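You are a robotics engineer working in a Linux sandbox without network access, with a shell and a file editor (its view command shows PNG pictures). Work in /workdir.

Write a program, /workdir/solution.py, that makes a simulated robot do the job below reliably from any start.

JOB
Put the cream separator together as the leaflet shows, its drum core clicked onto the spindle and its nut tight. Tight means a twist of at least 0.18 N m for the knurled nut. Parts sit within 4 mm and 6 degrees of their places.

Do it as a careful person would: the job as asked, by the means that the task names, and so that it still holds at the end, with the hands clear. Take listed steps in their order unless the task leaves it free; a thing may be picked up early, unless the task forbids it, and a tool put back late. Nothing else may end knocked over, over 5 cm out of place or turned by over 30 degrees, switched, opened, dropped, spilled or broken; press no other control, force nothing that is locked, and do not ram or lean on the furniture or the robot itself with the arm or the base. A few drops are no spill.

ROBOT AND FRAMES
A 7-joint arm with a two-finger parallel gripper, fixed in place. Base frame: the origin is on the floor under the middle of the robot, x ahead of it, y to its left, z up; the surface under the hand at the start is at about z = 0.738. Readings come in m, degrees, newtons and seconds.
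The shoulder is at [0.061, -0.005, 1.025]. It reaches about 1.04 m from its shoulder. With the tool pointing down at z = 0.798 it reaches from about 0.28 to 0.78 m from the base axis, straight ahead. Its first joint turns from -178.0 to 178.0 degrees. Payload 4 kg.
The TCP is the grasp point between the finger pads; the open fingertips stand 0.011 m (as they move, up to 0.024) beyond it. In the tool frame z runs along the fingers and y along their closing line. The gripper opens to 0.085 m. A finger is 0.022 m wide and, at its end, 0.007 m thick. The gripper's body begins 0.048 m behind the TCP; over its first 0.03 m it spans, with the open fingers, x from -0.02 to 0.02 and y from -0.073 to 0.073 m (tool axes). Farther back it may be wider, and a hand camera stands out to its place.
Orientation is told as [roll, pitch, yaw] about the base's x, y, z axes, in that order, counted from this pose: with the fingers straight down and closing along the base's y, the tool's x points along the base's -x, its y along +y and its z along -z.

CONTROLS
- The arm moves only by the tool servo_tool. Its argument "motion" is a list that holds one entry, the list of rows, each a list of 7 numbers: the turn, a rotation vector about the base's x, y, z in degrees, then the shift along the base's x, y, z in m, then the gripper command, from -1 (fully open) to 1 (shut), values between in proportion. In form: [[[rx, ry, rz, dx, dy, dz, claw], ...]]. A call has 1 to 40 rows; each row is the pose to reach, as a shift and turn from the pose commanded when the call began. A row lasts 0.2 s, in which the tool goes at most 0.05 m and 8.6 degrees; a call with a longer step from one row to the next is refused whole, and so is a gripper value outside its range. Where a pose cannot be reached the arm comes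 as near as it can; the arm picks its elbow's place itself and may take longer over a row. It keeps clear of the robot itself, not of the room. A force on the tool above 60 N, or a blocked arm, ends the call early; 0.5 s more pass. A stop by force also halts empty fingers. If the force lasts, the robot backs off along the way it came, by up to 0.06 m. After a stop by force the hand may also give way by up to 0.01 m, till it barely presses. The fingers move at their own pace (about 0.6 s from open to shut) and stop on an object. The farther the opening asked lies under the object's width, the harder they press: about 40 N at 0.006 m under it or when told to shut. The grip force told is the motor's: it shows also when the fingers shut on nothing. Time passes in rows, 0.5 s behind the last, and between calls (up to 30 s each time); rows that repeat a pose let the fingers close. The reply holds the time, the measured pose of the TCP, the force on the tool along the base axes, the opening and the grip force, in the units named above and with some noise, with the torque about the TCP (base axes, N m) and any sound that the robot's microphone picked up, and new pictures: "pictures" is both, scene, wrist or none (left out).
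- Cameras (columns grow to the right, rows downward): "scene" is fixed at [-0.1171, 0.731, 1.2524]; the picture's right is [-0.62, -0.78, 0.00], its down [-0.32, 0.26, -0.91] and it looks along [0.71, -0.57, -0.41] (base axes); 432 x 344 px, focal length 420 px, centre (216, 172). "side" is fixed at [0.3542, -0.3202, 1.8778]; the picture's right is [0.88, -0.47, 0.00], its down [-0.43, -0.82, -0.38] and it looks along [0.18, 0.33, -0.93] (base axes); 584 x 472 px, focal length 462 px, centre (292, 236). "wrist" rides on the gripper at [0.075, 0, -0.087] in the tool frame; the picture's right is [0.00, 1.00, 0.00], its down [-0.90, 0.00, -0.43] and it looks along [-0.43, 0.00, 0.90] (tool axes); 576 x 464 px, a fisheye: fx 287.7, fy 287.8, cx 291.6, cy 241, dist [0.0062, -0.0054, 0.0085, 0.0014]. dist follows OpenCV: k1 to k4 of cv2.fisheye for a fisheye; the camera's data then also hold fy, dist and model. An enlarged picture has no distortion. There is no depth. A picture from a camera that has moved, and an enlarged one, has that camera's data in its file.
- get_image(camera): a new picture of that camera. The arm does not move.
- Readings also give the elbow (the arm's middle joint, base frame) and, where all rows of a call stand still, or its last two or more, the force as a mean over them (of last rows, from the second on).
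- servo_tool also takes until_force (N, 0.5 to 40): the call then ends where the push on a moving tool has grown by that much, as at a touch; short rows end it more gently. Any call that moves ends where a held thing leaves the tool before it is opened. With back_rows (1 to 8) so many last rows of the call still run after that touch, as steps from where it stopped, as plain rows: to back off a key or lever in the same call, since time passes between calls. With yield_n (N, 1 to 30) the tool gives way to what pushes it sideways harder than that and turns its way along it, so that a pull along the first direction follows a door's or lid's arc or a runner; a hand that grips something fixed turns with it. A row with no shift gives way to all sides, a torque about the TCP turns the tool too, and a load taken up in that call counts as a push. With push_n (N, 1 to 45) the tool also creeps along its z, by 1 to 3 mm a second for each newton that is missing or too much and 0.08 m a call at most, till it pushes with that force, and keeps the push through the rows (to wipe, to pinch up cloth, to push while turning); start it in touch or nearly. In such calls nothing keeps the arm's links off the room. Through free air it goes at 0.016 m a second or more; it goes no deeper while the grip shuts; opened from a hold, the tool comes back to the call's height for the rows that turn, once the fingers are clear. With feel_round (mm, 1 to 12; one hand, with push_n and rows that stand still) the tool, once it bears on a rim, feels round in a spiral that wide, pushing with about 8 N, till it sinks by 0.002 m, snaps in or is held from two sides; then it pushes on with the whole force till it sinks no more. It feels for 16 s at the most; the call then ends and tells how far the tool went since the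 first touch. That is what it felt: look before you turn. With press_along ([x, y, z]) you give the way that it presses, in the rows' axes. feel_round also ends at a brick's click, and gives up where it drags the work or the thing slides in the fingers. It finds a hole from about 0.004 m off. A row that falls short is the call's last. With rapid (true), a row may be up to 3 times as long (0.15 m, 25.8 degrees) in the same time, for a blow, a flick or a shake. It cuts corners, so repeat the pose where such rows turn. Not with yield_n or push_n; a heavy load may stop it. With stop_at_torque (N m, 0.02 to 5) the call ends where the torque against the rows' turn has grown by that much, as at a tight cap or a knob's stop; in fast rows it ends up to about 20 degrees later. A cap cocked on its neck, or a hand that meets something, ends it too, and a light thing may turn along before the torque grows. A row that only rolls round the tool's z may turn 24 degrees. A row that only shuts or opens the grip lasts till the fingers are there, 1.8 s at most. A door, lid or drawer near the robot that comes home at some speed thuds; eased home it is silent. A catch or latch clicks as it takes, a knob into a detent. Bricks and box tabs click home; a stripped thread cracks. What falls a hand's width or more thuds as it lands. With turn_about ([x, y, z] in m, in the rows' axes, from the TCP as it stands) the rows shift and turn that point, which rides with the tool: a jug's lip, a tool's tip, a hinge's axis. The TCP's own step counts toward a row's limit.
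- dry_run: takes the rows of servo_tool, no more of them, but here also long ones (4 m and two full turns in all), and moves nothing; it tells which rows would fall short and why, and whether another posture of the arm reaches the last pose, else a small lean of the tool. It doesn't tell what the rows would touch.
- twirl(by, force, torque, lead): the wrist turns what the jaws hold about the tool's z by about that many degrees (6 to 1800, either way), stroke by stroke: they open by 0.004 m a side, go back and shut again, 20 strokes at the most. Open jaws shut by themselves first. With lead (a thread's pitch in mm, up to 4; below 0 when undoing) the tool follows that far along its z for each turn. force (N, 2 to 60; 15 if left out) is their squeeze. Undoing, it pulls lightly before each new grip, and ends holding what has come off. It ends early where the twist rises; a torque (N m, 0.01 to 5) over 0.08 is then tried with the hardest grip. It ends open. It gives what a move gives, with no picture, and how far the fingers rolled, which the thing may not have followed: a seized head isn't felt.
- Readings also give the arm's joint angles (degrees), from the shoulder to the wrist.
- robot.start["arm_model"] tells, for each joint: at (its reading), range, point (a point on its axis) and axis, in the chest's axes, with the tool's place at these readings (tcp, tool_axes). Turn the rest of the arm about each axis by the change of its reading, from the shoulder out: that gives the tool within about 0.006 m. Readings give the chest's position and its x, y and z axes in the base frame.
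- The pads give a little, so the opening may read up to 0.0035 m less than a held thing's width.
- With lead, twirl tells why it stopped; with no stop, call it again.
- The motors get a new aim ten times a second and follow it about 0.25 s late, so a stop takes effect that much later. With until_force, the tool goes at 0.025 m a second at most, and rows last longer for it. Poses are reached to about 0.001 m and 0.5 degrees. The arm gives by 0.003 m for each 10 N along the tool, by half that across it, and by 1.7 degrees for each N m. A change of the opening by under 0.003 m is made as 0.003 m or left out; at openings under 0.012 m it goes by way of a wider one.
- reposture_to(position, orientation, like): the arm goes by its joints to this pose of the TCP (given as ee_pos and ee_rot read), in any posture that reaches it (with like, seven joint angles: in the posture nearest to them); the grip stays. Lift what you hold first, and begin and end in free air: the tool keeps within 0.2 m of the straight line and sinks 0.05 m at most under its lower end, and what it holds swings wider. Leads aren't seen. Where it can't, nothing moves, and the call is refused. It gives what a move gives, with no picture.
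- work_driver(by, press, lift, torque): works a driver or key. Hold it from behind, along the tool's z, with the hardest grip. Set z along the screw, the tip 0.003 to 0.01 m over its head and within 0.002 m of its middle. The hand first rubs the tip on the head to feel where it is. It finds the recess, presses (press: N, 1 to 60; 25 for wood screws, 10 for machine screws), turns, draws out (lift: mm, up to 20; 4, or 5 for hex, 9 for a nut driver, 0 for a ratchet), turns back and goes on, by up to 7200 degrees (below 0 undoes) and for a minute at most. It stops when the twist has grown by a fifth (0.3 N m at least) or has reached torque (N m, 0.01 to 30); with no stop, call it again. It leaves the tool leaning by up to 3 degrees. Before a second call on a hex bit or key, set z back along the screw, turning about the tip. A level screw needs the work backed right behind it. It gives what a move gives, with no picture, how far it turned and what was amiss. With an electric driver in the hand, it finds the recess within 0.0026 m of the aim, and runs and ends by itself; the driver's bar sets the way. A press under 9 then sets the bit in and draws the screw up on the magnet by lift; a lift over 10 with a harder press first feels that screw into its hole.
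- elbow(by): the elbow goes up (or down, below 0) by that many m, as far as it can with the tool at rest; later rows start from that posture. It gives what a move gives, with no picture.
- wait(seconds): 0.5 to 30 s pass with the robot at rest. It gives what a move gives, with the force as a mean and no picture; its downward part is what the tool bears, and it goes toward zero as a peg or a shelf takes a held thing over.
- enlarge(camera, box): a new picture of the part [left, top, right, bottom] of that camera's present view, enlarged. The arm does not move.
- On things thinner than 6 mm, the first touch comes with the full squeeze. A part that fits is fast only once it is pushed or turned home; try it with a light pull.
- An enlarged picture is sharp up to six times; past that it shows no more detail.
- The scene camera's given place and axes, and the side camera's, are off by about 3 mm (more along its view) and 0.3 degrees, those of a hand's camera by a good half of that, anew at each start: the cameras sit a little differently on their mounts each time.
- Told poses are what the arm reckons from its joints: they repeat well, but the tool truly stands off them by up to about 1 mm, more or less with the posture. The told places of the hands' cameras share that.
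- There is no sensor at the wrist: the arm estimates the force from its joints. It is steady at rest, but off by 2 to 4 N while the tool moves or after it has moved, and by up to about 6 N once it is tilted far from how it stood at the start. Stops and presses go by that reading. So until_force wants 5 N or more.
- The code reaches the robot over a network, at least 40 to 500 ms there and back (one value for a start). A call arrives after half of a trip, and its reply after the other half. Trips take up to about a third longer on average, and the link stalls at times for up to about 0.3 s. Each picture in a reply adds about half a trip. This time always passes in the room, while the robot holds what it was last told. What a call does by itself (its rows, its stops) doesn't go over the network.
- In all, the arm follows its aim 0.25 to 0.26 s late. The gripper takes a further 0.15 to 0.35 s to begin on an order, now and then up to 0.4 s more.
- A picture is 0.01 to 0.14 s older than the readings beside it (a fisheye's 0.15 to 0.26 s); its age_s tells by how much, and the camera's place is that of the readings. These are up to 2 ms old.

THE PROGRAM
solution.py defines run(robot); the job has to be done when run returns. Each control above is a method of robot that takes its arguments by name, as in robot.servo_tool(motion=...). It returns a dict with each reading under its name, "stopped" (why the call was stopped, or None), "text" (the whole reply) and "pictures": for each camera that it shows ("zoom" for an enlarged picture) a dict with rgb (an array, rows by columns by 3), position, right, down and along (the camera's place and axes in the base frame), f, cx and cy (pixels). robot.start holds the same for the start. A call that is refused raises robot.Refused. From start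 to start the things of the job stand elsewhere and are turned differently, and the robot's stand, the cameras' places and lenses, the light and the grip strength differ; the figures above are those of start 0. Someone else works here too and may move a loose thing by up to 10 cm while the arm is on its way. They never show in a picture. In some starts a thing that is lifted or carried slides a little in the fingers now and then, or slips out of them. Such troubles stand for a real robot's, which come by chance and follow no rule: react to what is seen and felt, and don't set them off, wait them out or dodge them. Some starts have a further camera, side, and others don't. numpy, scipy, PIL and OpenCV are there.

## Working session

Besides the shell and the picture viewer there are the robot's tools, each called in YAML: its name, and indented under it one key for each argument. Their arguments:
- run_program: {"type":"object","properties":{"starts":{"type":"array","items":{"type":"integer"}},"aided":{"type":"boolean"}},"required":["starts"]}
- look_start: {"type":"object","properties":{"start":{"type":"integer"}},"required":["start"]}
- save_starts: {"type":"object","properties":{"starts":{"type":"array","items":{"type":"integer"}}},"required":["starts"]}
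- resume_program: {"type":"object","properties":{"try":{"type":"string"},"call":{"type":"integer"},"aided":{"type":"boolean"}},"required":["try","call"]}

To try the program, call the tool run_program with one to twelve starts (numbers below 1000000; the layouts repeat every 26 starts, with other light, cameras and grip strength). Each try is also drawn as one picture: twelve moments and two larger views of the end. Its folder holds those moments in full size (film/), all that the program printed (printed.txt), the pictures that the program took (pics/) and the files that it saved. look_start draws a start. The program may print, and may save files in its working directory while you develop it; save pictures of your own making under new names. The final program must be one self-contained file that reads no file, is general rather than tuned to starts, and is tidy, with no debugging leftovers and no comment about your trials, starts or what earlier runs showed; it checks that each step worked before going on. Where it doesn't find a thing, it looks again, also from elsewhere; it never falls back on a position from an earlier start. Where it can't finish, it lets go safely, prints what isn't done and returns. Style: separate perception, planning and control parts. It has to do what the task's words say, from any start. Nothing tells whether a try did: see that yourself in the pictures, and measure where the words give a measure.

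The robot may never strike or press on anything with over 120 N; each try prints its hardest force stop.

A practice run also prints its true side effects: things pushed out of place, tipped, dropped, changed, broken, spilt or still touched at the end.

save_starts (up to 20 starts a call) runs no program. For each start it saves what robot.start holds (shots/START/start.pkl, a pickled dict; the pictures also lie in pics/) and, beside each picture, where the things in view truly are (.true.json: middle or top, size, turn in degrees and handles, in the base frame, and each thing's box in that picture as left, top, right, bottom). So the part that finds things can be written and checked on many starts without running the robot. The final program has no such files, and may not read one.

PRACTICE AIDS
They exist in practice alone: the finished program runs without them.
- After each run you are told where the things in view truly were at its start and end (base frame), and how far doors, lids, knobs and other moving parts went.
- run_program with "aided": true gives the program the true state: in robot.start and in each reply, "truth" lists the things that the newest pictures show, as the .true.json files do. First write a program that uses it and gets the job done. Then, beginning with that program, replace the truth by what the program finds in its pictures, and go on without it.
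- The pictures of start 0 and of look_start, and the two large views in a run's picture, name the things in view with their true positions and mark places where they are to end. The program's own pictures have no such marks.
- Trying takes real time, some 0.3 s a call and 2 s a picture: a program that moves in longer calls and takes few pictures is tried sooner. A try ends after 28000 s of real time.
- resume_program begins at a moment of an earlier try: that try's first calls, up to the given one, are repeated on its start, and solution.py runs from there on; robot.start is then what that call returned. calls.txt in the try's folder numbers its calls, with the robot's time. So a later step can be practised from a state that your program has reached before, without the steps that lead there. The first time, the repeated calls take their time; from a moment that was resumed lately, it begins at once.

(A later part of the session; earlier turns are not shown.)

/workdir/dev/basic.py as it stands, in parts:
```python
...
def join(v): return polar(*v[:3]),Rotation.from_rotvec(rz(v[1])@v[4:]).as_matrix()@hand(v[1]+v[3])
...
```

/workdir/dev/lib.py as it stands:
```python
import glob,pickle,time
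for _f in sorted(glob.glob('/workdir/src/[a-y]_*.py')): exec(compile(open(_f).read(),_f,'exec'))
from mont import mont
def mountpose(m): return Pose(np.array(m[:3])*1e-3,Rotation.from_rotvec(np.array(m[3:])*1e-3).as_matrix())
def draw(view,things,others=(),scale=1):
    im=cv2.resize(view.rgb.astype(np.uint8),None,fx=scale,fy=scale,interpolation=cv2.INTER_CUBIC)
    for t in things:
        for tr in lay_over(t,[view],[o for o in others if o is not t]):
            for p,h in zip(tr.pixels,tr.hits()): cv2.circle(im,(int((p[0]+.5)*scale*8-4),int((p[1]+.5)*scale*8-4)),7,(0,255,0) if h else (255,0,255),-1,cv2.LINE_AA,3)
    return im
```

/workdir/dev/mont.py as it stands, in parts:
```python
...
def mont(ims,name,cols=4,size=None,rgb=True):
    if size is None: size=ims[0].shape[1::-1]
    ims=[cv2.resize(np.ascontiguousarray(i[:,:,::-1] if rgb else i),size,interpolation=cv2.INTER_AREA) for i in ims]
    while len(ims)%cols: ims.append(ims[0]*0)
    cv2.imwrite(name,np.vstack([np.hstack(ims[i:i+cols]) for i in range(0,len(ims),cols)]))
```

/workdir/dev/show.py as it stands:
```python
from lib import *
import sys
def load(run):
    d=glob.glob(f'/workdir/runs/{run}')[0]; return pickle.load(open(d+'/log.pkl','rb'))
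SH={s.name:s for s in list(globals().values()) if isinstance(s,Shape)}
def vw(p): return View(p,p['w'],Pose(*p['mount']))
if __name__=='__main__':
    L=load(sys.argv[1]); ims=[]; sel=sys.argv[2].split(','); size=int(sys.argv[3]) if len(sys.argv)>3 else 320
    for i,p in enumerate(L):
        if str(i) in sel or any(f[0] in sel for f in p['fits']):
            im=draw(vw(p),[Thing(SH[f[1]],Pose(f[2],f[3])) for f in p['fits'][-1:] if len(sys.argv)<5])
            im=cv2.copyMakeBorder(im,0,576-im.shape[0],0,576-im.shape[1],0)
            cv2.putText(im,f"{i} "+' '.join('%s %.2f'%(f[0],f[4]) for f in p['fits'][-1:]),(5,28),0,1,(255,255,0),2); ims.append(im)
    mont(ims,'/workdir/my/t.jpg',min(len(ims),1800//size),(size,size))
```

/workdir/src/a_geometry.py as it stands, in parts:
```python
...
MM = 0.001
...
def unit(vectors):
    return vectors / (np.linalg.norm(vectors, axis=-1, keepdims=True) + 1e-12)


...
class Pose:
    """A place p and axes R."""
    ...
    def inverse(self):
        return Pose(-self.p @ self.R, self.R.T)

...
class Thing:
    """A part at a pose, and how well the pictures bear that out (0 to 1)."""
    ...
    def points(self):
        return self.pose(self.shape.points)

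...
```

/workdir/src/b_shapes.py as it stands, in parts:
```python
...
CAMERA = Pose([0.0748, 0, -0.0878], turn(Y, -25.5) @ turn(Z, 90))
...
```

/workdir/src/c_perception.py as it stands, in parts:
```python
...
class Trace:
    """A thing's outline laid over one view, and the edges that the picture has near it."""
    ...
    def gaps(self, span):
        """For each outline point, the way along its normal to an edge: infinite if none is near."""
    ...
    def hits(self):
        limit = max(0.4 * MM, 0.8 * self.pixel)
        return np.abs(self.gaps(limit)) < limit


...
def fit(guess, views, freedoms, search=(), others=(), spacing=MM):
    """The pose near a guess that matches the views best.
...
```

View /workdir/my/t.jpg

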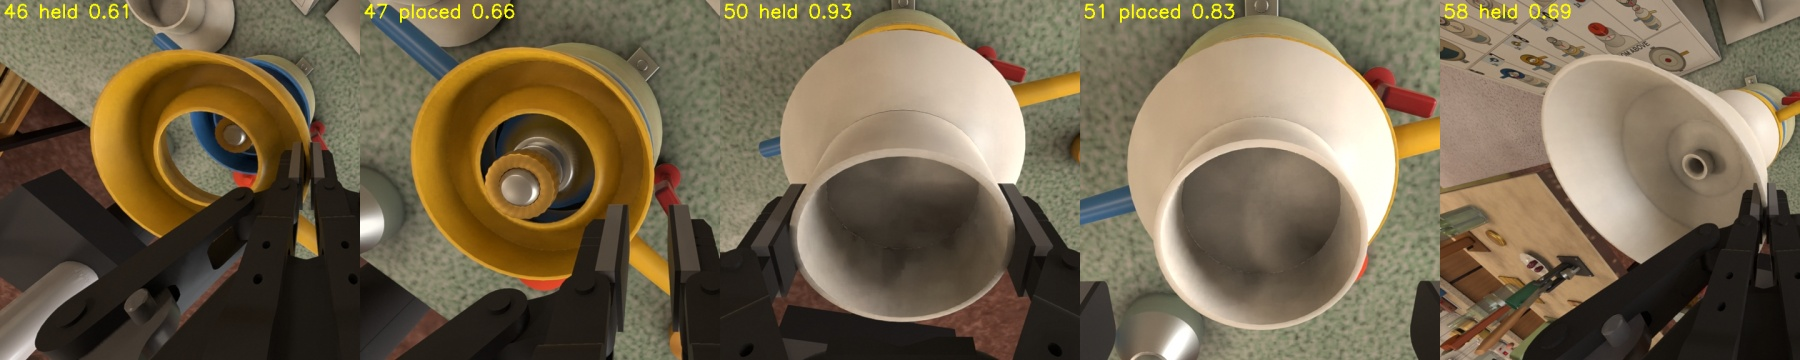

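```bash
cd /workdir/dev; cat > rims.py <<'E'
from show import *
# unrolled view of edges near each rim: mean radial gradient against radius at the rim's height
L=load('010_start0')
for name,idx in (('cream spout',(44,47)),('milk spout',(40,43)),('float chamber',(48,51)),('milk hopper',(56,59))):
    for i in idx:
        v=vw(L[i]); f=L[i]['fits'][0]; t=Thing(SH[name],Pose(f[2],f[3])); tr=Trace(t,v); g=tr.gaps(1.5*MM); h=tr.hits()
        r=np.hypot(*tr.points[:,:2].T); o=[]
        for R,Zz in t.shape.solids[0].rims:
            m=(abs(r-R)<1e-5)&(abs(tr.points[:,2]-Zz)<1e-5); k=m&np.isfinite(g)
            if k.sum()<8: continue
            out=unit(tr.points[k]*[1,1,0])@t.pose.R.T
            A=np.c_[(tr.slopes[k,:3]*out).sum(1),tr.slopes[k,2]]; w=np.ones(k.sum())
            for _ in range(8):
                x=np.linalg.lstsq(np.r_[A*w[:,None],np.eye(2)*.3],np.r_[g[k]*w,0,0],rcond=None)[0]; w=1/np.sqrt(1+((A@x-g[k])/.2e-3)**2)
            o.append('(%.1f,%.0f) n%d/%d hit%.1f d%.1f,%.1f'%(R*1e3,Zz*1e3,k.sum(),m.sum(),h[m].mean(),*x*1e3))
        print(name,i,' | '.join(o))
ims=[]
for i in (44,45,41):
    v=vw(L[i]); f=L[i]['fits'][0]; t=Thing(SH[f[1]],Pose(f[2],f[3]))
    if i!=44:
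        hand=v.told*CAMERA.inverse(); t2=fit(t,[v],np.eye(6),[np.r_[np.cross(a,t.middle-hand(.016*Z)),a]*.06 for a in hand.R.T]+[np.r_[hand.R[:,2],0,0,0]*.004]); print(i,t.match,t2.match,(t2.pose.p-t.pose.p)*1e3,t2.pose.tilt); t=t2
    im=draw(v,[t]); im[v.clear==0,2]+=40; ims.append(cv2.copyMakeBorder(im,0,576-im.shape[0],0,576-im.shape[1],0))
mont(ims,'../my/t.jpg',3,(640,640))
E
python3 rims.py
```

```text
cream spout 44 (66.0,6) n30/30 hit0.6 d0.2,0.1 | (66.0,32) n83/83 hit0.7 d-0.2,0.4 | (63.5,32) n77/79 hit0.8 d0.0,0.2 | (34.3,24) n54/58 hit0.3 d0.4,0.9 | (32.0,24) n57/57 hit0.7 d0.2,-0.0
cream spout 47 (66.0,6) n29/29 hit0.8 d-0.1,-0.4 | (66.0,32) n86/86 hit0.9 d0.1,-0.2 | (63.5,32) n82/83 hit1.0 d0.0,0.0 | (34.3,24) n74/74 hit0.3 d0.8,0.2 | (32.0,24) n71/71 hit0.5 d0.4,-0.3
milk spout 40 (66.0,32) n76/76 hit0.8 d0.4,-0.4 | (63.5,32) n72/72 hit0.8 d0.1,0.1 | (46.5,20) n47/47 hit1.0 d0.0,-0.1 | (44.0,20) n48/48 hit1.0 d0.0,-0.1 | (44.0,6) n39/43 hit0.2 d-0.6,-0.9
milk spout 43 (62.4,0) n11/18 hit0.3 d0.3,0.2 | (66.0,32) n79/79 hit0.9 d0.0,-0.5 | (63.5,32) n76/76 hit1.0 d-0.0,0.1 | (46.5,20) n37/37 hit1.0 d-0.0,-0.0 | (44.0,20) n35/35 hit0.9 d0.1,-0.2 | (44.0,6) n32/33 hit0.5 d-0.3,-0.0
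float chamber 48 (65.6,6) n76/77 hit1.0 d0.0,0.1 | (38.0,72) n76/79 hit1.0 d-0.0,0.1 | (35.2,72) n75/75 hit1.0 d0.1,0.2
float chamber 51 (65.6,6) n78/78 hit1.0 d-0.0,0.2 | (38.0,72) n78/79 hit0.9 d-0.1,-0.0 | (35.2,72) n75/75 hit0.7 d0.1,0.0
milk hopper 56 (85.0,78) n102/102 hit0.9 d0.0,0.3 | (82.2,78) n97/100 hit0.5 d0.2,0.1 | (13.3,24) n47/47 hit1.0 d0.1,0.0 | (8.3,21) n40/40 hit1.0 d0.1,0.1
milk hopper 59 (85.0,78) n102/102 hit0.8 d-0.1,0.0 | (82.2,78) n91/100 hit0.5 d0.3,1.4 | (13.3,24) n47/47 hit1.0 d0.1,0.0 | (8.3,21) n40/40 hit1.0 d0.0,0.0
45 0.0 0.7212543554006968 [-1.1478136  -0.25910917  1.6093902 ] 1.5058993015833826
41 0.0 0.8288590604026845 [ 0.06817209 -0.15777187 -0.24129741] 0.3508937033109229
```

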